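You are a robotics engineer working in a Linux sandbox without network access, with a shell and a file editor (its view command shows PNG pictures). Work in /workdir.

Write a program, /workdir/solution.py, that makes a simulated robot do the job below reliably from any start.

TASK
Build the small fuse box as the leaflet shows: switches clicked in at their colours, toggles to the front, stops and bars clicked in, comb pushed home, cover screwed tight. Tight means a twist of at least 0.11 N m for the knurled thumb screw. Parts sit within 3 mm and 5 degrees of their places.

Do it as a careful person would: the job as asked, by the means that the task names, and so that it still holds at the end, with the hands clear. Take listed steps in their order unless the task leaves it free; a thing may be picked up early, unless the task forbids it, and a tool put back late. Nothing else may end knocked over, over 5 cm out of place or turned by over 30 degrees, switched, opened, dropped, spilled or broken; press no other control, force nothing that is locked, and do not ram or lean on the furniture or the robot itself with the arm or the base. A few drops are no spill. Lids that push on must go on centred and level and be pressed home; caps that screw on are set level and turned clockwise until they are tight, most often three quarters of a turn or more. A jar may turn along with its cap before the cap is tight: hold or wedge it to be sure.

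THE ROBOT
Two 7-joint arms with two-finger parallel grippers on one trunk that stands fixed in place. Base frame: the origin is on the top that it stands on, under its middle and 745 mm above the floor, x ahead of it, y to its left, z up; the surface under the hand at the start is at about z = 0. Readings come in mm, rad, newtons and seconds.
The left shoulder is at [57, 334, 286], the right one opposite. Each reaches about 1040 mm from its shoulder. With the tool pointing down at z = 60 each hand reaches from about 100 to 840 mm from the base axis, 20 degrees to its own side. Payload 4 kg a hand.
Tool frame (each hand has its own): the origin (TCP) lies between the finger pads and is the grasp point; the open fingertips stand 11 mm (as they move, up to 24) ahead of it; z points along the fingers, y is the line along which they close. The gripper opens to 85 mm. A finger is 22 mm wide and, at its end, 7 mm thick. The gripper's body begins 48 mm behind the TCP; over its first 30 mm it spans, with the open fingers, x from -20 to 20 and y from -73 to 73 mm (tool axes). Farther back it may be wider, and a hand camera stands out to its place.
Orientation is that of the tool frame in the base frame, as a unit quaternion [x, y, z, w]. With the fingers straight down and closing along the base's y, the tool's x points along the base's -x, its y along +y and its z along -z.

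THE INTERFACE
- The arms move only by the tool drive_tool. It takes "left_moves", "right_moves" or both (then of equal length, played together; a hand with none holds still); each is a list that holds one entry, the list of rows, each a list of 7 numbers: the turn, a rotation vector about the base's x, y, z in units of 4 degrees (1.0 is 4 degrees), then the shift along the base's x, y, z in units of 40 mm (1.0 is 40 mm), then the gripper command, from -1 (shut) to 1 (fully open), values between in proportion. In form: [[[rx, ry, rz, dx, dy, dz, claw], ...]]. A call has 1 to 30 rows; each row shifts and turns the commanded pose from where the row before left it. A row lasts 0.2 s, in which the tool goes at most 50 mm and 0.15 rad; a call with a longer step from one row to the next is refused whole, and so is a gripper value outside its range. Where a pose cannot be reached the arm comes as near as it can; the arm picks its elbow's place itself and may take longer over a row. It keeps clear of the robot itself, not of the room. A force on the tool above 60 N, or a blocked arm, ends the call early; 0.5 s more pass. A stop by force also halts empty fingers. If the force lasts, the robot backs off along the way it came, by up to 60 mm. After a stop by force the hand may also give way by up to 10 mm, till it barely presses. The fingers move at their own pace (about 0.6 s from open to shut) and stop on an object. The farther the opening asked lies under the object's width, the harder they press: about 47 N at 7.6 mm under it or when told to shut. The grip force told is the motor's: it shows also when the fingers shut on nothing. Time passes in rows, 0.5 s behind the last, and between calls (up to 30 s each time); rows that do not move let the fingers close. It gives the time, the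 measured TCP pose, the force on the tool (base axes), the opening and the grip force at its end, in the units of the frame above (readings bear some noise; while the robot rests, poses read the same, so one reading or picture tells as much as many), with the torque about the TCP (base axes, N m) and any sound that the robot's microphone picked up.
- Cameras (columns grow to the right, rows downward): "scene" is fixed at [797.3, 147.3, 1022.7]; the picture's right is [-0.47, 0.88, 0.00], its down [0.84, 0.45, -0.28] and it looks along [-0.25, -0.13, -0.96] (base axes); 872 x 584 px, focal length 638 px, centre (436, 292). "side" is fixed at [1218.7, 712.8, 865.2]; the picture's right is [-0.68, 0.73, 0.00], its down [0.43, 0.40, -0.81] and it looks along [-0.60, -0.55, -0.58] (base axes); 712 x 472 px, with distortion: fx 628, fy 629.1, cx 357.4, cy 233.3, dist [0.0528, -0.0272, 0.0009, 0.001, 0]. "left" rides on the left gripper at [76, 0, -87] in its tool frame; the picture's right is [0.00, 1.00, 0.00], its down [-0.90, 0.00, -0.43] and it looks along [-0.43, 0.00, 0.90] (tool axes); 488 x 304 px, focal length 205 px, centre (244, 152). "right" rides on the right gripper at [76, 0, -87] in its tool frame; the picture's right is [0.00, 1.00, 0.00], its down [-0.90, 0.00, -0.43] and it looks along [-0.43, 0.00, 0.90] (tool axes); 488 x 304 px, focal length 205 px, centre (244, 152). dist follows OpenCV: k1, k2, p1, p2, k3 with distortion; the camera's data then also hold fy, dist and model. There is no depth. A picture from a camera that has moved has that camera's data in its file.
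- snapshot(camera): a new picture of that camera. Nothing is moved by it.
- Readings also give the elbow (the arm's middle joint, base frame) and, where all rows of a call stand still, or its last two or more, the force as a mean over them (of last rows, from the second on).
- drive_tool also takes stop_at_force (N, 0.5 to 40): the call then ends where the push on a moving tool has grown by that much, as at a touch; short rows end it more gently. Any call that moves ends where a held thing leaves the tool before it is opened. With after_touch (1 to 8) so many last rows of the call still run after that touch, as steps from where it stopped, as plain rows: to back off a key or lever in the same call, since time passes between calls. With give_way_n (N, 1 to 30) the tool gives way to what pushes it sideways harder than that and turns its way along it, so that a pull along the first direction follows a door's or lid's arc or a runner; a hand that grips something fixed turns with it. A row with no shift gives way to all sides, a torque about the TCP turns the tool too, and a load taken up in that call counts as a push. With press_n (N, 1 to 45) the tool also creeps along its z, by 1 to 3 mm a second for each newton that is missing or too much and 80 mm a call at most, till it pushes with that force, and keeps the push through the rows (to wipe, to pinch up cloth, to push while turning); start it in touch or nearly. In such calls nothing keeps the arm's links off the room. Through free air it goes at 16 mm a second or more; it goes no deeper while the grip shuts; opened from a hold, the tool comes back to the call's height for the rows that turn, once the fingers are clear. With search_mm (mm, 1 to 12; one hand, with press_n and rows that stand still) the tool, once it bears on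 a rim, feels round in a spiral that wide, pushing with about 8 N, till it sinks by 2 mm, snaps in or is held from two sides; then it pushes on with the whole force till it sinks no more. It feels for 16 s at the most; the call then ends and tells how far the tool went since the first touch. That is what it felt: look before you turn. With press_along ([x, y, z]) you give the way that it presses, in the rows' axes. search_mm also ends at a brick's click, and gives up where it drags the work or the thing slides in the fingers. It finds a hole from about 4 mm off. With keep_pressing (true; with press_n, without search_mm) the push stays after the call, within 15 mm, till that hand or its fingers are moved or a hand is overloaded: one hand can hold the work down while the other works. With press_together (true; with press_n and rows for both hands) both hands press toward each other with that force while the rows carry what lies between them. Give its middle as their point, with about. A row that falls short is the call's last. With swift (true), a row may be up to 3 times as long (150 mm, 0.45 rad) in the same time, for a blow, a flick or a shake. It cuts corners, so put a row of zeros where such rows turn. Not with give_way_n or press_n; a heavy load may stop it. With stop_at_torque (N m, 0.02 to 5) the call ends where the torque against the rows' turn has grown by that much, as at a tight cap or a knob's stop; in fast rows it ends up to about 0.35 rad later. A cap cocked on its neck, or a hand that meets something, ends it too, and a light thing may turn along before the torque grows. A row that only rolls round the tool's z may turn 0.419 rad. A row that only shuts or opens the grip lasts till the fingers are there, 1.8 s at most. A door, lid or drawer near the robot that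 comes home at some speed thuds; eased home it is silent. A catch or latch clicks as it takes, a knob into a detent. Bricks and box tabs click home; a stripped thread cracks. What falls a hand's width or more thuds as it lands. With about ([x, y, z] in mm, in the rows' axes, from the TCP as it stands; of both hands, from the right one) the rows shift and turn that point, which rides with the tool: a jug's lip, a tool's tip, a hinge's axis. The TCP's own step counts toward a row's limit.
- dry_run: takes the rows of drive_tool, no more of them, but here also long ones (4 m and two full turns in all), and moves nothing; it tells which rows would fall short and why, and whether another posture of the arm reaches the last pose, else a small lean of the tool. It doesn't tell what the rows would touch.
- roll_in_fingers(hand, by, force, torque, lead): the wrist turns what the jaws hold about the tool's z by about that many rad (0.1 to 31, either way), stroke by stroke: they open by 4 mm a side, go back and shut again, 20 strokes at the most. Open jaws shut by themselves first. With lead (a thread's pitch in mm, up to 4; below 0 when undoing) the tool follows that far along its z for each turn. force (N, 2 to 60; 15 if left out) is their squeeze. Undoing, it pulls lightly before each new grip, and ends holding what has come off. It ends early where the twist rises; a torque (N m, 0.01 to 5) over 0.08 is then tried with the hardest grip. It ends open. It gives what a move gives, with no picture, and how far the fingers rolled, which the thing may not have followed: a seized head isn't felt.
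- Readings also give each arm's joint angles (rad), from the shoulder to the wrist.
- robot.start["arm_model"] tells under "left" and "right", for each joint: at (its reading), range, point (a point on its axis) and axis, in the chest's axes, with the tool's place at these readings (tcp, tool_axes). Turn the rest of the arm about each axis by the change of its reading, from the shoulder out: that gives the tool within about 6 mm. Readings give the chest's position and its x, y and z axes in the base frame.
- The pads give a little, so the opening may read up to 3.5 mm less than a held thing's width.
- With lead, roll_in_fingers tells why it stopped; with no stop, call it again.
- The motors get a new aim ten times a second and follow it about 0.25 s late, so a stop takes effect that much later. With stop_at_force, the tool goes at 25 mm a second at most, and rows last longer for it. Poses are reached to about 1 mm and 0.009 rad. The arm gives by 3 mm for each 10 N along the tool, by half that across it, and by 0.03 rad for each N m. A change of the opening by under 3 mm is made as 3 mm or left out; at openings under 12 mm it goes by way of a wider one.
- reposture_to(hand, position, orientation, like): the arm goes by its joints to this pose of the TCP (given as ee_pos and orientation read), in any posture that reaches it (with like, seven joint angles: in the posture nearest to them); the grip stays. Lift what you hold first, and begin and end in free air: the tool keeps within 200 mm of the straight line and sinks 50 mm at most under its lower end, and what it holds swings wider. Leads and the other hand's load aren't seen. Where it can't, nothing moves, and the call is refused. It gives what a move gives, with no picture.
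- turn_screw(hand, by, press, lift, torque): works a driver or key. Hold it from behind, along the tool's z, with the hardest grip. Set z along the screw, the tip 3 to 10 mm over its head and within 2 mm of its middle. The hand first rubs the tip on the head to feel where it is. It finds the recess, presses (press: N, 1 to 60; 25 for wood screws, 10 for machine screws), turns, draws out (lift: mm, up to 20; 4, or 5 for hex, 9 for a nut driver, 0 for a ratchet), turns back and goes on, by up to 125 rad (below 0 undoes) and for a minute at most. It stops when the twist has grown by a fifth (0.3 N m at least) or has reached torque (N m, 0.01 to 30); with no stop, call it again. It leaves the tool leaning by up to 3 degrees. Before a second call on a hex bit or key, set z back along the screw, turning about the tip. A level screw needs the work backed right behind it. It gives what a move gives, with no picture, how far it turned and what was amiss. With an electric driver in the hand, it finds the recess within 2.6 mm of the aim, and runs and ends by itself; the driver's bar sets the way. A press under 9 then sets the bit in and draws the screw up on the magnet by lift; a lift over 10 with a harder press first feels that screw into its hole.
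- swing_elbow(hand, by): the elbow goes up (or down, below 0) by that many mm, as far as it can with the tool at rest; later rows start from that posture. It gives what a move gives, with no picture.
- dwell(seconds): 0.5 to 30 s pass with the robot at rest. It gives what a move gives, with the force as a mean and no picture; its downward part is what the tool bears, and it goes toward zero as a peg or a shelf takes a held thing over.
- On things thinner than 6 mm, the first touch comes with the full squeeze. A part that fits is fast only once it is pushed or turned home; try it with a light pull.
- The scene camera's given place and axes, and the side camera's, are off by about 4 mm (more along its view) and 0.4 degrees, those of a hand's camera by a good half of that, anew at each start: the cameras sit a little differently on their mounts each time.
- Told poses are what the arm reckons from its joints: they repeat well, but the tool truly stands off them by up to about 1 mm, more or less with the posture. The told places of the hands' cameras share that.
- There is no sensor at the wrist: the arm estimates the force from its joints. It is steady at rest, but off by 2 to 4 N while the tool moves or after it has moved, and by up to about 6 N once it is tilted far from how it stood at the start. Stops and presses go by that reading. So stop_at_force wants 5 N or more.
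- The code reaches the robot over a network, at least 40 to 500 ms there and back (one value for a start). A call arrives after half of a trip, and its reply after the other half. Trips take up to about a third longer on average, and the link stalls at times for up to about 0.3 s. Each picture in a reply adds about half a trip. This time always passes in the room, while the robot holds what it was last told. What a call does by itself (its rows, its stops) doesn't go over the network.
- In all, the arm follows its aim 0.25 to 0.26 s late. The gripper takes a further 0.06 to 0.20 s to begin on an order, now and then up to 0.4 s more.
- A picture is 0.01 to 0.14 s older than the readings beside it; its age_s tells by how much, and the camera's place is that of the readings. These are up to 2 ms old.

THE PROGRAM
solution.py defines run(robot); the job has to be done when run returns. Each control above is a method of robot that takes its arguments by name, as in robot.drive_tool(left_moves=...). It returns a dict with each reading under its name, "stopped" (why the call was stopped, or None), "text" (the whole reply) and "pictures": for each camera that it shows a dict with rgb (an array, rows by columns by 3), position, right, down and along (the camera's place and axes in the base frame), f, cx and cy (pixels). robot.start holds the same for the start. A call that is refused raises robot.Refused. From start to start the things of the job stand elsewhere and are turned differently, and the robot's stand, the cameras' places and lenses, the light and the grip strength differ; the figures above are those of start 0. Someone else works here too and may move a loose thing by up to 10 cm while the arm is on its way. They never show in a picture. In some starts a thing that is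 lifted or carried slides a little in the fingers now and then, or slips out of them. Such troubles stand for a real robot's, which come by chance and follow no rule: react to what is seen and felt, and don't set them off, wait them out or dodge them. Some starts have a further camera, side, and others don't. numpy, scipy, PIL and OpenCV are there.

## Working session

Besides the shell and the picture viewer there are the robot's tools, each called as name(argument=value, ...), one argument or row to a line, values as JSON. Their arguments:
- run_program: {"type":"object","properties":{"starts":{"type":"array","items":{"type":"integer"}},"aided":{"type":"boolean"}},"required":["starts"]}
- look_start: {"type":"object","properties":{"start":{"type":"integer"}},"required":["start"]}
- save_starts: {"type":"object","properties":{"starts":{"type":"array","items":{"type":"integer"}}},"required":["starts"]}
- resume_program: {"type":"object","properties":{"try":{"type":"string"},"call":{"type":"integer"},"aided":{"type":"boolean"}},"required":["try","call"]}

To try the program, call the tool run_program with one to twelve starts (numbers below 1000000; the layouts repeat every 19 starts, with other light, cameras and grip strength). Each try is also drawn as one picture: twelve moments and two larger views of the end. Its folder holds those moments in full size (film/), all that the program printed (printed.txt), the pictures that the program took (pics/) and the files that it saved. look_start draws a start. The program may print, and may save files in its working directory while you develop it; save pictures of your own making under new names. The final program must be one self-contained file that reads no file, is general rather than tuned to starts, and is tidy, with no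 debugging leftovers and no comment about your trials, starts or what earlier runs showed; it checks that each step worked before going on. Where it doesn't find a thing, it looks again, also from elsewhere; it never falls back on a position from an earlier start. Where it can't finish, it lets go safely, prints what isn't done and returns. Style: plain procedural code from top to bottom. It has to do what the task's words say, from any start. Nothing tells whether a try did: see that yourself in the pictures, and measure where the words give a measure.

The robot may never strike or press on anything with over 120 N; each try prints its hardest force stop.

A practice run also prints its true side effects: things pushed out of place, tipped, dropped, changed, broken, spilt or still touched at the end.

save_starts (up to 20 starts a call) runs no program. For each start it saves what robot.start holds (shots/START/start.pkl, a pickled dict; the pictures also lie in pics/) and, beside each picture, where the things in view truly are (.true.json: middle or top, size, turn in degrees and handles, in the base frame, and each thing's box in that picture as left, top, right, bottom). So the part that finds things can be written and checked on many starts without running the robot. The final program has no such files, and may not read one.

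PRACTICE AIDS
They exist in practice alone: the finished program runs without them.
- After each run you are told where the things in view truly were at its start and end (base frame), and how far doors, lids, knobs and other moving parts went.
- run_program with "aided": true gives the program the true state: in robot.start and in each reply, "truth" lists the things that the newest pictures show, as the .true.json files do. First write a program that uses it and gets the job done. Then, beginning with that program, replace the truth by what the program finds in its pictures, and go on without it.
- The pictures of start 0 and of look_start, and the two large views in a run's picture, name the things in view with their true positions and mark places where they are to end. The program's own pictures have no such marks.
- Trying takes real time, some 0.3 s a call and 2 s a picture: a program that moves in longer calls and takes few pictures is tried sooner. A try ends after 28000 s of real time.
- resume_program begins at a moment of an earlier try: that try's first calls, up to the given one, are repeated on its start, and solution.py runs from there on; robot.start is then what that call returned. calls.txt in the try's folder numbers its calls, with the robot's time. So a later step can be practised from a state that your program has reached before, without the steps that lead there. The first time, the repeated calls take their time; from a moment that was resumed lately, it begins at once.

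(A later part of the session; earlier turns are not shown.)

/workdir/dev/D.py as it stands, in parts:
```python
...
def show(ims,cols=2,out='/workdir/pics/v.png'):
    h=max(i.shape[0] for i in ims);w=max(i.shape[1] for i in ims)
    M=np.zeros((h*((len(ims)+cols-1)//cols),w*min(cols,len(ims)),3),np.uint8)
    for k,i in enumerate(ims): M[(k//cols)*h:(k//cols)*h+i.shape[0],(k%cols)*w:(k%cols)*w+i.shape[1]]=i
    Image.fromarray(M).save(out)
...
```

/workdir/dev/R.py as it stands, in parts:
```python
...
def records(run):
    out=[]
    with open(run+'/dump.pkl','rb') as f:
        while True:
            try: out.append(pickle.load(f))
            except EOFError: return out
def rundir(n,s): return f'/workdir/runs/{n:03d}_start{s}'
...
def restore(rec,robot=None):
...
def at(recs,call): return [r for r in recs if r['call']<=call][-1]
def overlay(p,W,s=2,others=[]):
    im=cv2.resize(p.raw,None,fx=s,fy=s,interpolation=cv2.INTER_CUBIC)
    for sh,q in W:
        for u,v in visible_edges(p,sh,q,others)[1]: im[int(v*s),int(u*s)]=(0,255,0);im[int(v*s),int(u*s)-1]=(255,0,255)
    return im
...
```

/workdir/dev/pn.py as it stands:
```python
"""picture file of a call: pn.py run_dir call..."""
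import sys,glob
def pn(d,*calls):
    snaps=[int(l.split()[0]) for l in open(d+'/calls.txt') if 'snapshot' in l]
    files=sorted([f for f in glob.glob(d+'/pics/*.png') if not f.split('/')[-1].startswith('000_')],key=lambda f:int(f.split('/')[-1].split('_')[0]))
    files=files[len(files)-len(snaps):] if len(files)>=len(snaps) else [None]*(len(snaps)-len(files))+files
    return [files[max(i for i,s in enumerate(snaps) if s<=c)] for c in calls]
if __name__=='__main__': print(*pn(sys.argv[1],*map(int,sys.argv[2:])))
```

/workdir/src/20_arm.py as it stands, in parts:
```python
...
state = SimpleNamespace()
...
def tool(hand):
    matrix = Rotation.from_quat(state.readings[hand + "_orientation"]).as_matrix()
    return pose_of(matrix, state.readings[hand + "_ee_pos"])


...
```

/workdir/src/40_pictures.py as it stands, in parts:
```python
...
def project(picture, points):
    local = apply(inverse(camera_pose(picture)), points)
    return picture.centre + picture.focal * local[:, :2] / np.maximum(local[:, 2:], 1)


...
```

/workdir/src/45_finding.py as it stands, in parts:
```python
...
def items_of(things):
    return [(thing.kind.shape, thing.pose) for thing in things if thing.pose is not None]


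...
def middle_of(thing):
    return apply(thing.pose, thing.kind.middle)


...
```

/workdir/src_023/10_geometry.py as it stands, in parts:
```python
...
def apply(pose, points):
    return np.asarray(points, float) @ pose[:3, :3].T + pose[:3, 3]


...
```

```bash
cd /workdir && for s in 8 10; do echo "## $s"; awk '/===== cover/{p=1} p' runs/024_start$s/log.txt | cut -c1-200 | head -70; done
```

```text
## 8
[536 921] ===== cover cpu 71.67 MB 185
[536 921] plan right cost 1.12 grip 59.50 True tool [444.1,-251.1,195.2] -179.98 lean 0.09
[539 931]   spot right cover [406.5,-249.8,43.] 90.04 up 1.00 share 0.91 like 0.55
[539 931] plan right cost 0.62 grip 59.50 True tool [442.6,-249.8,195.2] -179.96 lean 0.09
[543 938]   near [-0.5,-0.2,-0.] 0.15 share 0.77 wide 75.50
[548 945]   gripped 59.80 F [-1.,0.6,3.2] err [-0.7,-0.5,0.7]
[550 948]   hold [0.2,-0.2,-0.3] [0.1,-0.2,0.1] share 0.76 [76,57,15,18,16,6,2] w 59.80
[555 968]   hold [-0.6,0.1,-1.1] [-0.1,-0.1,-0.] share 0.66 [66,16,7,4,6,3,3] w 59.80
[555 968]   base [0.2,-0.2,0.1] [0.,0.3,0.1] share 0.86
[560 977]   base [0.3,-0.3,0.3] [-0.1,-0.1,0.1] share 0.85
[560 977]   lined up [-0.2,0.2,0.4] 0.14
[564 982]   feel 0.00 0.00 [0.4,-0.,15.2] [-0.7,-0.4,-1.7]
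[565 984]   felt in [0.5,-0.,0.6] [-1.6,-1.8,1.5]
[568 989]   base [-0.2,0.1,-0.2] [0.,0.,-0.] share 0.80
[568 989]   sits [0.4,0.4,-0.1] 0.11 share 0.91
[568 989] ===== screw cpu 76.85 MB 185
[568 989] plan right cost 0.73 grip 22 True tool [560.,-131.8,161.3] 84.00 lean 0.08
[573 1004]   spot right screw [559.1,-131.3,22.] 12.00 up 1.00 share 0.71 like 0.23
[573 1004] plan right cost 0.28 grip 22 True tool [559.1,-131.3,161.3] 72.00 lean 0.08
[579 1014]   near [0.1,-1.,-0.] 0.01 share 0.50 wide 38
[595 1053] inspect [559.1,-131.3,22.] ['screw'] 3
[595 1053]   tumbled screw [559.9,-130.3,33.4] z row [-1.1,-2.9,-9.5] share 0.81 like 0.28 over -3.39
[595 1053]   tumbled screw [559.9,-129.3,33.4] z row [1.3,-0.7,-9.9] share 0.69 like 0.26 over -2.00
[595 1053]   tumbled screw [559.3,-130.2,33.3] z row [-2.,-0.8,-9.8] share 0.71 like 0.27 over -2.73
[595 1053]   tumbled screw [560.1,-130.3,33.5] z row [-2.5,-1.8,-9.5] share 0.85 like 0.28 over -3.28
[595 1053]   tumbled screw [560.1,-130.1,33.5] z row [-0.3,-2.5,-9.7] share 0.78 like 0.27 over -2.83
[595 1053]   tumbled screw [559.3,-129.6,36.4] z row [-0.,1.,-10.] share 0.55 like 0.28 over 1.38
[595 1053] no plan 2
[611 1085] inspect [560.1,-130.3,33.5] ['screw'] 3
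[611 1085]   tumbled screw [560.1,-130.1,33.5] z row [0.1,-1.9,-9.8] share 0.70 like 0.28 over -2.31
[611 1085]   tumbled screw [559.1,-129.9,33.2] z row [0.3,-2.1,-9.8] share 0.76 like 0.27 over -2.91
[611 1085]   tumbled screw [559.2,-130.3,33.2] z row [0.3,-2.9,-9.6] share 0.67 like 0.27 over -3.45
[611 1085]   tumbled screw [559.2,-129.2,34.1] z row [-1.3,0.5,-9.9] share 0.69 like 0.27 over -1.34
[611 1085]   tumbled screw [559.9,-130.1,33.2] z row [2.6,0.5,-9.6] share 0.73 like 0.28 over -3.32
[611 1085]   tumbled screw [555.8,-124.9,33.5] z row [6.4,-7.3,-2.3] share 0.44 like 0.27 over -1.15
[611 1085] no plan 2
[615 1099]   base [-2.,0.6,-0.1] [0.1,0.1,0.] share 0.81
[615 1099] survey: missing []
[615 1099] no plan 2
[629 1139] inspect [559.1,-129.9,33.2] ['screw'] 3
[629 1139]   tumbled screw [560.,-130.3,33.1] z row [-0.7,-3.5,-9.3] share 0.75 like 0.27 over -4.00
[629 1139]   tumbled screw [559.4,-129.3,35.8] z row [-0.5,0.4,-10.] share 0.58 like 0.27 over 1.07
[629 1139]   tumbled screw [559.6,-130.2,33.1] z row [1.7,-1.4,-9.8] share 0.67 like 0.26 over -3.00
[629 1139]   tumbled screw [559.1,-130.7,33.3] z row [-3.2,1.,-9.4] share 0.62 like 0.27 over -3.63
[629 1139]   tumbled screw [559.4,-130.2,33.1] z row [-1.3,-1.1,-9.8] share 0.69 like 0.27 over -2.59
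[629 1139]   tumbled screw [559.1,-130.2,32.9] z row [-0.2,-1.8,-9.8] share 0.71 like 0.27 over -2.86
[629 1139] no plan 2
[634 1154]   base [0.1,0.,-0.] [0.,0.,-0.] share 0.81
[634 1154]   gone screw 0.39 0.22 0.44
[634 1154] survey: missing []
[634 1154] plan left cost 1.09 grip 22 True tool [560.5,-132.1,161.3] -62.00 lean 0.08
[639 1165]   spot left screw [560.3,-129.9,22.] 20.00 up 1.00 share 0.74 like 0.36
[639 1165] plan left cost 0.19 grip 22 True tool [560.3,-129.9,161.3] -70.00 lean 0.08
[645 1174]   near [1.4,-0.2,-0.] 0.00 share 0.48 wide 38
[661 1209] inspect [560.3,-129.9,22.] ['screw'] 3
[661 1209]   tumbled screw [561.6,-130.9,32.7] z row [-0.7,-0.9,-9.9] share 0.82 like 0.24 over -2.41
[661 1209]   tumbled screw [561.7,-130.7,32.5] z row [0.3,-0.8,-10.] share 0.81 like 0.25 over -2.45
[661 1209]   tumbled screw [561.7,-130.9,32.8] z row [0.6,-1.2,-9.9] share 0.68 like 0.25 over -2.57
[661 1209]   tumbled screw [558.1,-126.3,30.] z row [9.3,0.4,3.6] share 0.38 like 0.23 over -1.71
[661 1209]   tumbled screw [560.8,-131.6,34.3] z row [-0.1,0.2,-10.] share 0.54 like 0.25 over -0.00
[661 1209]   tumbled screw [558.1,-126.5,30.] z row [7.7,-5.3,3.5] share 0.32 like 0.23 over -1.64
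[661 1209] no plan 2
[665 1225] END 14 cpu 96.00
## 10
[581 1005] ===== cover cpu 75.25 MB 185
[581 1005] plan left cost 0.50 grip 59.50 True tool [276.6,-207.4,195.3] 134.95 lean 0.16
[586 1017]   spot left cover [252.9,-181.8,43.1] 45.03 up 1.00 share 0.93 like 0.56
[586 1017] plan left cost 0.01 grip 59.50 True tool [278.4,-207.3,195.3] 135.03 lean 0.08
[591 1024]   near [-0.1,0.2,0.2] 0.11 share 0.74 wide 75.50
[596 1030]   gripped 60.00 F [0.6,0.6,-0.3] err [0.1,0.5,0.5]
[598 1033]   hold [0.1,-0.,0.4] [-0.1,0.1,0.1] share 0.71 [70,65,18,17,5,7,6] w 60.00
[603 1044]   swung? 0.66 0.65
[603 1044]   hold [0.4,-0.1,-0.4] [-0.1,0.,-0.1] share 0.77 [61,27,22,27,17,11,11] w 60.00
[603 1044]   base [0.3,-0.1,0.1] [-0.1,-0.1,0.] share 0.84
[608 1053]   base [-0.1,0.2,-0.2] [0.,0.,0.] share 0.79
[608 1053]   lined up [0.1,-0.1,-0.2] 0.06
[611 1057]   feel 0.00 0.00 [0.3,0.3,15.] [-0.1,-0.8,-2.6]
[612 1058]   felt in [0.1,-0.3,0.2] [0.9,-1.1,-0.6]
[615 1063]   base [0.,-0.,-0.3] [0.,0.,0.] share 0.76
[615 1063]   sits [0.6,1.,-0.1] 0.23 share 0.92
[615 1063] ===== screw cpu 81.09 MB 185
[615 1063] plan left cost 0.50 grip 22 True tool [404.3,-245.,161.3] -80.96 lean 0.08
[619 1068]   spot left screw [406.6,-242.7,22.] -4.00 up 1.00 share 0.75 like 0.33
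[619 1068] plan left cost 0.07 grip 22 True tool [406.6,-242.7,161.3] -94.00 lean 0.08
[624 1076]   near [0.3,-1.5,-0.] 0.00 share 0.57 wide 38
[629 1082]   gripped 21.70 F [1.,-0.7,-0.8] err [0.3,-0.1,-0.5]
[631 1085]   swung? 0.53 0.61
[631 1085]   hold [-0.9,0.,0.1] [0.,1.8,-0.] share 0.61 [38,13,19,23,30,16,16] w 21.70
[636 1092]   swung? 0.71 0.34
[636 1092]   hold [6.8,-0.,16.9] [0.,-60.2,0.] share 0.71 [34,0,14,21,14,9,9] w 21.70
[636 1092]   base [0.3,-0.1,-0.6] [0.2,-0.1,-0.3] share 0.88
[641 1099]   swung? 0.80 0.33
[641 1099]   hold [-10.2,0.,9.9] [-0.,5.6,-0.] share 0.80 [5,34,41,13,15,10,20] w 21.70
[641 1099]   base [0.4,0.6,0.8] [-0.1,0.1,0.3] share 0.80
[646 1108]   swung? 0.79 0.52
[646 1108]   hold [6.5,0.,15.5] [-0.,-55.6,-0.] share 0.79 [34,14,11,35,19,11,9] w 21.70
[646 1108]   base [-0.4,-0.8,-0.9] [0.,-0.1,-0.3] share 0.83
[646 1108] put down at [748.,181.,20.] -134.99 z row [0.,1.,0.] tool z [36.,-36.,-74.2]
[647 1108] REFUSED it found no way there; nothing moved
[653 1124]   swung? 0.37 0.39
[653 1124]   hold [0.,0.,-0.] [-0.,-0.,-0.] share 0.42 [27,15,21,21,22,13,24] w 21.70
[656 1135] plan left cost 2.28 grip 22 True tool [731.3,197.8,152.9] 135.01 lean 38.00
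[659 1137]   spot left screw [729.9,195.4,20.] -140.38 up -0.00 share 0.42 like 0.13
[659 1137]   spot left screw [800.,41.5,18.] 30.00 up 1.00 share 0.34 like 0.31
[659 1137]   spot left screw [837.8,68.9,18.] 4.96 up 1.00 share 0.30 like 0.13
[659 1137]   spot left screw [868.,64.3,18.] 6.00 up 1.00 share 0.31 like 0.11
[659 1137]   spot left screw [815.1,43.5,18.] 30.00 up 1.00 share 0.15 like 0.13
[659 1137]   spot left screw [856.5,99.3,16.] 10.26 up -0.00 share 0.17 like 0.11
[674 1175] inspect [748.,181.,20.] ['screw'] 3
[674 1175]   tumbled screw [729.,195.4,19.7] z row [-10.,0.3,-0.4] share 0.70 like 0.22 over -0.83
[674 1175]   tumbled screw [729.2,195.6,19.6] z row [-8.6,-5.,-0.6] share 0.71 like 0.22 over -1.16
[674 1175]   tumbled screw [729.3,195.4,18.9] z row [9.8,-1.8,-0.2] share 0.70 like 0.22 over -1.43
[674 1175]   tumbled screw [723.5,200.4,8.2] z row [3.,-1.4,-9.4] share 0.65 like 0.22 over -16.71
[674 1175]   tumbled screw [724.3,202.4,6.9] z row [-1.5,-1.3,-9.8] share 0.50 like 0.27 over -17.03
[674 1175]   tumbled screw [723.,200.6,7.4] z row [0.7,-2.4,-9.7] share 0.62 like 0.24 over -16.89
[674 1175] no plan 2
[689 1215] inspect [729.2,195.6,19.6] ['screw'] 3
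[689 1215]   tumbled screw [729.2,195.3,20.5] z row [8.8,-4.8,-0.6] share 0.67 like 0.20 over -0.21
[689 1215]   tumbled screw [730.3,201.8,18.1] z row [4.8,-8.5,2.1] share 0.47 like 0.15 over -1.83
[689 1215]   tumbled screw [729.3,195.4,19.7] z row [9.3,3.7,-0.6] share 0.69 like 0.20 over -0.98
[689 1215]   tumbled screw [729.5,202.9,17.9] z row [-9.7,-0.5,2.2] share 0.47 like 0.16 over -2.01
[689 1215]   tumbled screw [730.,202.,16.5] z row [6.8,6.7,2.8] share 0.45 like 0.15 over -3.31
[689 1215]   tumbled screw [720.3,196.8,18.5] z row [6.5,-7.4,1.9] share 0.41 like 0.15 over -1.42
[689 1215] no plan 2
[693 1229]   base [-0.7,0.5,1.4] [-0.,-0.,0.2] share 0.84
[693 1229]   gone screw 0.46 0.12 0.14
[693 1229]   spot scene screw [724.5,201.4,22.] -0.96 up 1.00 share 0.63 like 0.14
[693 1229] survey: missing []
[693 1229] plan left cost 1.00 grip 22 True tool [724.5,201.4,161.3] 89.04 lean 0.08
[698 1244]   spot left screw [729.6,195.4,20.] -138.91 up -0.00 share 0.65 like 0.22
[698 1244] plan left cost 2.55 grip 22 True tool [714.1,213.2,152.9] 131.09 lean 38.00
[702 1250]   spot left screw [728.1,196.4,22.] -72.96 up -1.00 share 0.55 like 0.11
[702 1250] no plan 2
[717 1286] inspect [728.1,196.4,22.] ['screw'] 3
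```

```bash
cd /workdir && for s in 8 10 11 1 0 2; do echo "## $s"; grep -E "=====|DROPPED|missing|no plan|REFUSED|TIGHT|blocked|put down|END" runs/024_start$s/log.txt | cut -c1-110 | tr '\n' ';' | sed 's/===== //g; s/ switch//g; s/cpu [0-9.]* MB//g' ; echo; done
```

```text
## 8
[35 90] ready: missing [];[35 90] red  185;[73 156] dark  185;[109 216] orange  185;[145 274] yellow  185;[183 335] yellow  185;[216 392] orange  185;[254 457] purple  185;[291 521] purple  185;[325 581] end stop  185;[374 660] end stop  185;[410 718] blue bar  185;[447 772] green bar  185;[486 829] comb  185;[536 921] cover  185;[568 989] screw  185;[595 1053] no plan 2;[611 1085] no plan 2;[615 1099] survey: missing [];[615 1099] no plan 2;[629 1139] no plan 2;[634 1154] survey: missing [];[661 1209] no plan 2;[665 1225] END 14 cpu 96.00;
## 10
[28 84] ready: missing [];[28 84] red  185;[68 151] dark  185;[108 217] orange  185;[146 282] yellow  185;[184 346] yellow  185;[220 409] orange  185;[258 475] purple  185;[291 537] purple  185;[330 605] end stop  185;[371 666] end stop  185;[389 692] put down at [664.,213.,26.] 45.01 z row [-0.,0.,1.] tool z [21.8,-21.8,-84.6];[390 692] REFUSED it found no way there; nothing moved;[435 777] blue bar  185;[472 822] green bar  185;[488 857] put down at [695.,196.,19.8] 45.01 z row [-0.,0.,1.] tool z [21.8,-21.8,-84.6];[536 932] comb  185;[581 1005] cover  185;[615 1063] screw  185;[646 1108] put down at [748.,181.,20.] -134.99 z row [0.,1.,0.] tool z [36.,-36.,-74.2];[647 1108] REFUSED it found no way there; nothing moved;[674 1175] no plan 2;[689 1215] no plan 2;[693 1229] survey: missing [];[702 1250] no plan 2;[717 1286] no plan 2;[721 1300] survey: missing [];[721 1300] no plan 2;[721 1300] END 14 cpu 100.83;
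## 11
[27 89] ready: missing [];[27 89] red  186;[65 156] dark  186;[106 223] orange  186;[144 286] yellow  186;[181 348] yellow  186;[218 411] orange  186;[253 474] purple  186;[292 541] purple  186;[331 610] end stop  186;[374 685] end stop  186;[409 750] blue bar  186;[449 809] green bar  186;[484 862] comb  186;[532 954] cover  186;[549 986] put down at [427.,-298.,43.] -89.87 z row [-0.,-0.,1.] tool z [-0.,0.,-90.];[590 1069] screw  186;[596 1088] no plan 2;[612 1127] no plan 2;[616 1139] survey: missing [];[616 1139] no plan 2;[630 1179] no plan 2;[635 1192] survey: missing [];[635 1192] no plan 2;[635 1192] END 14 cpu 94.14;
## 1
[37 82] ready: missing ['holder', 'holder'];[37 82] red  215;[79 149] dark  215;[120 206] orange  215;[160 260] yellow  215;[197 313] yellow  215;[237 368] orange  215;[274 424] purple  215;[313 481] purple  215;[351 538] end stop  215;[388 586] end stop  215;[407 615] DROPPED end stop [432.5,39.7,159.7] kit [19.5,-109.9,148.7] ['thud'];[413 622] survey: missing ['holder', 'holder'];[452 688] blue bar  215;[489 737] green bar  215;[507 768] put down at [559.,313.,16.] -135.10 z row [0.,1.,0.] tool z [-0.,0.,-90.];[533 815] put down at [559.,313.,19.8] 44.90 z row [-0.,0.,1.] tool z [50.1,-50.2,-55.4];[534 815] REFUSED it found no way there; nothing moved;[583 895] comb  215;[635 978] cover  215;[651 1004] put down at [434.,223.,43.] -90.10 z row [-0.,-0.,1.] tool z [-0.,0.,-90.];[694 1079] screw  215;[745 1180] put down at [433.,-343.,22.] 89.90 z row [0.,0.,1.] tool z [-0.,0.,-90.];[770 1239] no plan 2;[782 1265] no plan 2;[787 1277] survey: missing ['holder'];[787 1277] no plan 2;[801 1314] no plan 2;[806 1325] survey: missing ['holder'];[806 1325] no plan 2;[806 1325] END 14 cpu 121.51;
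## 0
[35 86] ready: missing [];[35 86] red  187;[75 152] dark  187;[116 214] orange  187;[154 272] yellow  187;[193 331] yellow  187;[225 385] orange  187;[265 448] purple  187;[303 510] purple  187;[338 570] end stop  187;[382 643] end stop  187;[425 712] blue bar  187;[452 762] no plan 0;[457 770] survey: missing [];[492 824] green bar  187;[535 891] comb  187;[584 981] cover  187;[602 1011] put down at [434.,225.,43.] -89.76 z row [0.,-0.,1.] tool z [-0.,-0.,-90.];[644 1090] screw  187;[670 1160] no plan 2;[685 1190] no plan 2;[690 1203] survey: missing [];[690 1203] no plan 2;[704 1242] no plan 2;[709 1255] survey: missing [];[709 1255] no plan 2;[709 1255] END 14 cpu 100.80;
## 2
[32 87] ready: missing ['holder'];[32 87] red  188;[72 146] dark  188;[89 175] put down at [325.,203.,26.8] 25.35 z row [1.,0.,-0.] tool z [-0.,-0.,-90.];[114 219] put down at [325.,203.,46.] -134.93 z row [0.,-0.,1.] tool z [50.1,50.2,-55.4];[116 221] REFUSED it found no way there; nothing moved;[118 225] REFUSED it found no way there; nothing moved;[167 292] orange  188;[204 337] yellow  188;[239 379] yellow  188;[275 422] orange  188;[314 468] purple  188;[350 512] purple  188;[387 557] end stop  188;[428 628] end stop  188;[467 702] blue bar  188;[504 749] green bar  188;[539 796] comb  188;[554 817] put down at [290.,182.,15.9] -179.93 z row [0.,0.,1.] tool z [45.,0.1,-77.9];[605 894] cover  188;[664 990] screw  188;[710 1072] put down at [290.,182.,22.] 135.07 z row [0.,0.,1.] tool z [-0.,-0.,-90.];[740 1132] no plan 2;[756 1157] no plan 2;[761 1164] survey: missing [];[761 1164] no plan 2;[775 1192] no plan 2;[780 1200] survey: missing [];[780 1200] no plan 2;[780 1200] END 14 cpu 107.92;
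```

```bash
cd /workdir && cat dev/D.py | head -60; cat dev/L.py; cat mont.py; python dev/pn.py runs/024_start8 573 579 585 590 595 639 645
```

```text
"""offline helpers"""
from L import *
from PIL import Image
def loadpic(f):
    f=f.replace('.png','')
    c=json.load(open(f+'.json'));c={k:(np.array(v) if isinstance(v,list) else v) for k,v in c.items()}
    c['rgb']=np.array(Image.open(f+'.png').convert('RGB'));c['file']=f;return c
def proj0(c,P):
    d=np.asarray(P)-c['position'];z=d@c['along']
    return np.stack([c['cx']+c['f']*(d@c['right'])/z,c['cy']+c['f']*(d@c['down'])/z],-1)
def ortho(c,T,ext,s=4,grid=10,gamma=1):
    """plane z=0 of frame T, ext=(x0,x1,y0,y1); image x right, y up"""
    xs=np.arange(ext[0],ext[1],1/s);ys=np.arange(ext[3],ext[2],-1/s)
    X,Y=np.meshgrid(xs,ys);uv=proj0(c,apply(T,np.stack([X,Y,0*X],-1))).astype(np.float32)-0.5
    im=cv2.remap(c['rgb'],uv[...,0],uv[...,1],cv2.INTER_CUBIC)
    im=(255*(im/255.)**gamma).astype(np.uint8)
    for x in range(int(np.ceil(ext[0]/grid))*grid,int(ext[1]),grid):
        u=int(round((x-ext[0])*s));im[::4,min(u,im.shape[1]-1)]=(0,255,255) if x%(5*grid) else (255,0,255)
        if x%(2*grid)==0: cv2.putText(im,str(x),(u+1,10),0,0.35,(255,0,0),1)
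    for y in range(int(np.ceil(ext[2]/grid))*grid,int(ext[3]),grid):
        v=int(round((ext[3]-y)*s));im[min(v,im.shape[0]-1),::4]=(0,255,255) if y%(5*grid) else (255,0,255)
        if y%(2*grid)==0: cv2.putText(im,str(y),(0,v-1),0,0.35,(255,0,0),1)
    return im
def show(ims,cols=2,out='/workdir/pics/v.png'):
    h=max(i.shape[0] for i in ims);w=max(i.shape[1] for i in ims)
    M=np.zeros((h*((len(ims)+cols-1)//cols),w*min(cols,len(ims)),3),np.uint8)
    for k,i in enumerate(ims): M[(k//cols)*h:(k//cols)*h+i.shape[0],(k%cols)*w:(k%cols)*w+i.shape[1]]=i
    Image.fromarray(M).save(out)
def pics(run,cam): return sorted(glob.glob(glob.glob(f'/workdir/runs/{run:03d}_*')[0]+f'/pics/*_{cam}.png'))
"""loads all src files into one namespace, with dev helpers"""
import glob,os,pickle,sys,json
for _f in sorted(glob.glob('/workdir/src/*.py')):
    exec(compile(open(_f).read(),_f,'exec'),globals())
np.set_printoptions(precision=2, suppress=True, linewidth=170)
def hp(yaw,tilt=0,p=(0,0,0),roll=0): return shift(*p)@about_z(yaw)@about_y(-tilt)@about_x(roll)@POINT_DOWN
def brief(h, tag=''):
    S=state.readings
    extra = [l[:200] for l in S['text'].split('\n') if not l.startswith(('left', 'right', 'chest', 'clock', 'truth'))]
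    print(tag, f't={S["clock"]}', tool(h)[:3,3], 'err',tool(h)[:3,3]-state.aim[h][:3,3], 'F', force(h), 'T', S[h+'_ft_torque'], 'w', S[h+'_grip_width'], S[h+'_finger_force'], extra)
def dlook(h,target,dist,yaw,tilt,safe=170,roll=0):
    R=hp(yaw,tilt,roll=roll)
    p=np.array(target)-dist*R[:3,:3]@[-0.25,0,0.968]-R[:3,:3]@[76,0,-87]
    T=placed(R,p); a=state.aim[h]
    move(h,raised(a,max(safe,a[2,3])),raised(T,max(safe,p[2])),T)
    e=tool(h)[:3,3]-p
    print('look',h,p.round(),'err',e,np.degrees(turn_vector(tool(h)@inverse(T))))
    return command('snapshot',camera=h)
def tr(*names):
    for t in state.readings.get('truth') or []:
        if any(n in t['name'] for n in names): print('   T',t['name'],t['centre'],t['yaw'],t['tilt'],{k:v for k,v in t.items() if k not in('name','centre','size','yaw','tilt','box','foot_top_z')} or '')
def snap(c='scene'): return command('snapshot',camera=c)
def carry(h,T,safe=170,**k):
    a=state.aim[h]; move(h,raised(a,max(safe,a[2,3])),raised(T,max(safe,T[2,3])),**k); settle(h,T)
def short(h,tag=''):
    S=state.readings
    extra = [l[:160] for l in S['text'].split('\n') if not l.startswith(('left_', 'right_', 'chest', 'clock', 'truth')) and 'joints allow' not in l]
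    print(tag, tool(h)[:3,3], 'e',(tool(h)[:3,3]-state.aim[h][:3,3]).round(1), 'F', force(h), 'w', S[h+'_grip_width'], extra or '')
def xpush(h,way,most=50,fb=0.25,tag='',n=12,back=True):
    start=state.aim[h]; f0=force(h); way=np.array(way,float); log=[]
    for i in range(n):
        f=force(h)-f0; along=-f@way; side=f+along*way
        move(h,shift(*(way*5+fb*side))@state.aim[h])
        f=force(h)-f0
        log.append(f'{(tool(h)[:3,3]-start[:3,3]).round(1)}{f.round()}')
        heard=[l for l in state.readings['text'].split('\n') if 'heard' in l or 'stopped' in l]
        if heard or -f@way>most: break
    print(tag,' '.join(log),heard,'aim',state.aim[h][:3,3]-start[:3,3],'T',state.readings[h+'_ft_torque'])
    if back: move(h,tool(h))
import sys,glob
from PIL import Image, ImageDraw
def mont(files,out,cols=2,scale=2,crop=None):
    ims=[Image.open(f).convert('RGB') for f in files]
    if crop: ims=[i.crop(crop) for i in ims]
    w=max(i.width for i in ims);h=max(i.height for i in ims);w=int(w*scale);h=int(h*scale)
    M=Image.new('RGB',(w*cols,h*((len(ims)+cols-1)//cols)))
    for k,(i,f) in enumerate(zip(ims,files)):
        i=i.resize((int(i.width*scale),int(i.height*scale)),Image.BICUBIC)
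        ImageDraw.Draw(i).text((3,3),f.split('/')[-1],fill=(255,0,255))
        M.paste(i,((k%cols)*w,(k//cols)*h))
    M.save(out)
if __name__=='__main__':
    a=sys.argv
    crop=tuple(map(int,a[3].split(','))) if ',' in a[3] else None
    mont(a[4:] if crop else a[3:],'/workdir/pics/v.png',int(a[1]),float(a[2]),crop)
runs/024_start8/pics/622_right.png runs/024_start8/pics/628_right.png runs/024_start8/pics/628_right.png runs/024_start8/pics/639_right.png runs/024_start8/pics/644_right.png runs/024_start8/pics/689_left.png runs/024_start8/pics/695_left.png
```

```bash
cd /workdir/dev && cat > t11.py <<'EOF'
from R import *
import sys
run,s=int(sys.argv[1]),int(sys.argv[2]);calls=list(map(int,sys.argv[3:]))
recs=records(rundir(run,s))
print([ (r['call'],r['camera'][0]) for r in recs if r['call']>=calls[0]][:30])
ims=[]
for c in calls:
    r=at(recs,c);p=restore(r)
    if state.held: P=apply(tool(state.held.hand)@state.held.hold,state.held.kind.middle);W=[(state.held.kind.shape,tool(state.held.hand)@state.held.hold)]
    else:
        P=np.array(eval(os.environ['P']));W=items_of([t for t in state.things if t.pose is not None and np.linalg.norm(middle_of(t)-P)<60])
    u,v=project(p,P[None])[0].astype(int)
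    S=5;im=cv2.resize(p.raw,None,fx=S,fy=S,interpolation=cv2.INTER_CUBIC)
    o=overlay(p,W,S)
    for k in (im,o):
        k=np.pad(k,((200,200),(200,200),(0,0)))[v*S+200-170:v*S+200+170,u*S+200-150:u*S+200+150]
        ims.append((255*(k/255.)**0.7).astype(np.uint8))
show(ims,4)
EOF
P="[560,-131,22]" python t11.py 24 8 573 579 587 591 595 645
```

```text
[(573, 'r'), (579, 'r'), (587, 'r'), (590, 'r'), (595, 'r'), (601, 'r'), (606, 'r'), (611, 'r'), (615, 's'), (619, 'r'), (624, 'r'), (629, 'r'), (634, 's'), (639, 'l'), (645, 'l'), (651, 'l'), (656, 'l'), (661, 'l'), (666, 's')]
```

View /workdir/pics/v.png

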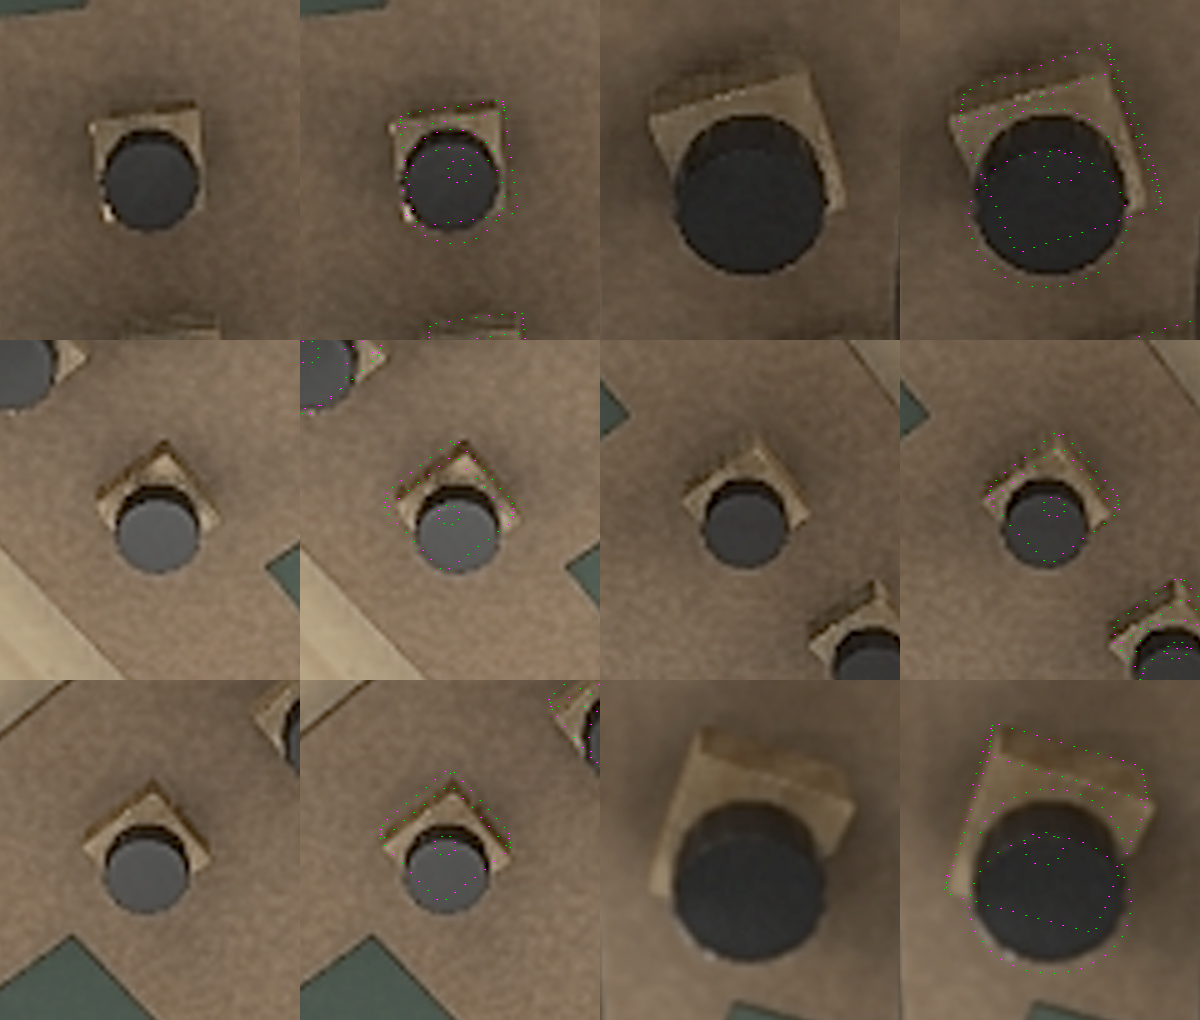

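```bash
cd /workdir/dev && python - <<'EOF'
import json,glob
for s in (8,0,2,4):
    f=glob.glob(f'/workdir/shots/{s}/pics/*scene.true.json')[0]
    T=json.load(open(f))
    T=T if isinstance(T,list) else T.get('things',T)
    print(s,[t for t in T if 'screw' in t['name']])
EOF
P="[729,195,20]" python t11.py 24 10 631 636 641 659 665 670 674 702; cat dims.py | head -50
```

```text
8 [{'name': 'knurled thumb screw', 'centre': [560.0, -185.0, 23.0], 'size': [22.0, 22.0, 26.0], 'yaw': 90.0, 'tilt': 0, 'foot_top_z': [10.0, 36.0], 'box': [240, 300, 257, 316]}]
0 [{'name': 'knurled thumb screw', 'centre': [560.0, -285.0, 23.0], 'size': [22.0, 22.0, 26.0], 'yaw': 90.0, 'tilt': 0, 'foot_top_z': [10.0, 36.0], 'box': [264, 213, 278, 227]}]
2 [{'name': 'knurled thumb screw', 'centre': [730.0, -101.0, 22.0], 'size': [22.0, 22.0, 26.0], 'yaw': -170.0, 'tilt': 5, 'foot_top_z': [8.0, 36.0], 'box': [233, 346, 251, 363]}]
4 [{'name': 'knurled thumb screw', 'centre': [526.0, -338.0, 20.0], 'size': [22.0, 22.0, 26.0], 'yaw': 92.0, 'tilt': 90, 'foot_top_z': [6.0, 33.0], 'box': [295, 408, 310, 424]}]
[(631, 'l'), (636, 'l'), (641, 'l'), (646, 'l'), (653, 'l'), (659, 'l'), (665, 'l'), (669, 'l'), (674, 'l'), (680, 'l'), (685, 'l'), (689, 'l'), (693, 's'), (698, 'l'), (702, 'l'), (708, 'l'), (712, 'l'), (717, 'l'), (721, 's'), (722, 's')]
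from D import *
from scipy.optimize import least_squares
from bundle import campose
def m_switch(d,w,col):
    h=w/2-d['gap']
    b=[block('grey',(-h,h),(-42.5,42.5),(d['notch'],d['sh'])),block('grey',(-h,h),(-42.5,-d['nw']),(0,d['notch']+1)),block('grey',(-h,h),(d['nw'],42.5),(0,d['notch']+1)),
       block('grey',(-h,h),(-d['nose'],d['nose']),(d['sh']-1,d['top'])),
       block(col,(-h+d['pin'],h-d['pin']),(d['p0'],d['p1']),(d['top']-.2,d['top']+.2)),
       block('dark',(-h+d['sin'],h-d['sin']),(d['s0'],d['s1']),(d['top']-.2,d['top']+.2)),
       block(col,(-h+d['tin'],h-d['tin']),(d['t0'],d['t1']),(d['top'],d['ttop'])),
       block(col,(-h+d['pin'],h-d['pin']),(-d['nose']+.2,-d['nose']-.2),(d['f0'],d['f1']),)]
    for x in ([0] if w<20 else [-9,9]):
        for s in (1,-1):
            b.append(disc('dark',x,s*d['sy'],d['sr'],(d['sh']-.1,d['sh']+.1)))
            b.append(block('dark',span(x,d['hw']),(s*42.4,s*42.6),(d['h0'],d['h1'])))
    return b
def m_bar(d,col): return [block(col,(-40,40),(-7,7),(0,d['bh'])),block('brass',span(0,d['bl']),span(0,d['bw']),(d['bh']-1,d['bt']))]
def m_stop(d): return [block('slate',span(0,d['ew']),(-24,24),(d['en'],d['et'])),block('slate',span(0,d['ew']),(-24,-d['enw']),(0,d['en']+1)),block('slate',span(0,d['ew']),(d['enw'],24),(0,d['en']+1))]
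def m_comb(d): return [block('slate',span(0,d['cl']),(-11.5,d['cy']),(0,d['ch'])),block('copper',span(0,d['sl']),(d['sy0'],d['sy1']),(d['ch']-.2,d['ch']+.2))]+[block('copper',span(d['tx']+18*k,d['tw']),(d['cy']-1,d['ty']),(d['tz0'],d['tz1'])) for k in range(-3,4)]
def m_screw(d): return [disc('dark',0,0,d['hr'],(d['hz'],26)),disc('dark',0,0,d['kr'],(0,d['hz']+1))]
def m_holder(d): return [block('wood',span(0,d['ow']),span(0,d['ow']),(0,d['oh'])),disc('dark',0,0,d['or'],(d['oh']-.1,d['oh']+.1))]
def m_cover(d):
    t=d['vt'];wy=d['vy']
    return [block('white',(-125,125),(-95,wy-d['wh']),(0,t)),block('white',(-125,125),(wy+d['wh'],95),(0,t)),block('white',(-125,-d['ww']),(-95,95),(0,t)),block('white',(d['ww'],125),(-95,95),(0,t)),
      block('dark',span(0,2*d['ww']+2),span(wy,2*d['wh']+2),(t-4,t-d['vth'])),block('white',span(d['gx'],d['gl']),(d['g0'],d['g1']),(t-1,d['gt'])),block('yellow',(d['y0'],d['y1']),(d['y2'],d['y3']),(t-.1,t+.1)),
      disc('dark',-d['vx'],d['vhy'],d['vr'],(t-.1,t+.1)),disc('dark',d['vx'],d['vhy'],d['vr'],(t-.1,t+.1))]
def m_base(d):
    p=d['pz'];ry=d['ry']
    b=[block('wood',(-130,130),(-99,99),(0,d['bz'])),block('white',span(0,d['pw']),(d['py0'],d['py1']),(d['bz']-1,p)),block('steel',span(0,d['rl']),span(ry,d['rw']),(d['rz']-1.2,d['rz']))]
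    x=-90
    for c,w in zip(['red','dark','orange','yellow','yellow','orange','purple','purple'],[36,36]+[18]*6):
        b.append(block(c,span((x+w/2)*d['pitch']/18+d['mx'],w-d['mg']),(d['m0'],d['m1']),(p-.1,p+.1)));x+=w
    for k in range(8): b.append(block('dark',span((k-3.5)*d['slp'],d['sll']),span(ry,d['slw']),(d['rz']-.1,d['rz']+.1)))
    for c,s in (('blue',-1),('green',1)):
        X=s*d['qx'];Y=d['qy'];L=d['ql']/2;W=d['qw']/2;l=d['qli']/2;w=d['qwi']/2;z=(p,d['qz'])
        b+=[block(c,(X-L,X+L),(Y-W,Y-w),z),block(c,(X-L,X+L),(Y+w,Y+W),z),block(c,(X-L,X-l),(Y-W,Y+W),z),block(c,(X+l,X+L),(Y-W,Y+W),z),block(c,(X-l,X+l),(Y-w,Y+w),(p-.1,p+.3))]
        b+=[disc('white',s*d['ox'],d['oy'],d['orr'],(p,d['oz'])),disc('brass',s*d['ox'],d['oy'],d['ori'],(d['oz']-.1,d['oz']+.1))]
        for yy in (d['scy0'],d['scy1']): b.append(disc('steel',s*d['scx'],yy,d['scr'],(p,p+.4)))
        b.append(block('white',span(0,d['gdw']),(-d['gdl'],0),(p,d['gdz']),shift(d['gdx']+s*d['gds'],d['gdy'],0)@about_z(s*d['gda'])))
    for k in (-1,0,1): b.append(block('white',span(d['ribx']+k*d['ribp'],d['ribw']),(d['rib0'],d['rib1']),(p,d['ribz'])))
    return b
D0=dict(gap=.2,notch=5.5,sh=44,nw=18,nose=22.5,top=68,pin=1,p0=9,p1=21,sin=2,s0=-16,s1=-1,tin=2,t0=-16,t1=-9,ttop=75,f0=54,f1=66,sy=32,sr=3.5,hw=9,h0=18,h1=28,
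 bh=12,bl=74,bw=8,bt=21,ew=8,en=5.5,et=34,enw=18,cl=132,cy=0,ch=14,sl=128,sy0=-5,sy1=-1,tx=0,tw=5,ty=11.5,tz0=6,tz1=8,hr=11,hz=12,kr=3,ow=26,oh=12,
 vt=52,vy=4.5,wh=23.2,ww=91,vth=2.5,gx=0,gl=60,g0=-46,g1=-35,gt=68,y0=-96,y1=-75,y2=-72,y3=-53,vx=113,vhy=4.5,vr=3,
 pz=23,ry=4.5,bz=20,pw=246,py0=-93,py1=93,rl=208,rw=35,rz=30.5,pitch=18,mx=0,mg=3.5,m0=52,m1=58,slp=25.5,sll=14,slw=4.5,qx=50,qy=75,ql=87,qw=21,qli=81,qwi=15,qz=29,ox=113,oy=4.5,orr=5.5,oz=69,ori=3.2,scx=108,scy0=76,scy1=-76,scr=4,
 gdw=3,gdl=37,gdz=46,gdx=27,gds=69,gdy=-40,gda=5,ribx=18,ribp=53,ribw=6,rib0=-88,rib1=-40,ribz=41);D0['or']=3
def world(d):
    o=lambda n,x,y,z,a:shift(x+d.get(n+'_x',0),y+d.get(n+'_y',0),z)@about_z(a)
    W=[(m_base(d),o('B',443,-60,11,90)),(m_cover(d),o('C',407,-350,9,90)),(m_comb(d),o('K',554.5,-395,9,90)),(m_screw(d),o('S',560,-230,10,0)),(m_holder(d),o('H',560,-285,9,0)),(m_holder(d),o('S',560,-230,9,0)),
     (m_switch(d,36,'red'),o('a',467,175,9,90)),(m_switch(d,36,'dark'),o('a',467,243,9,90)),(m_switch(d,18,'yellow'),o('a',467,115,9,90))]
```

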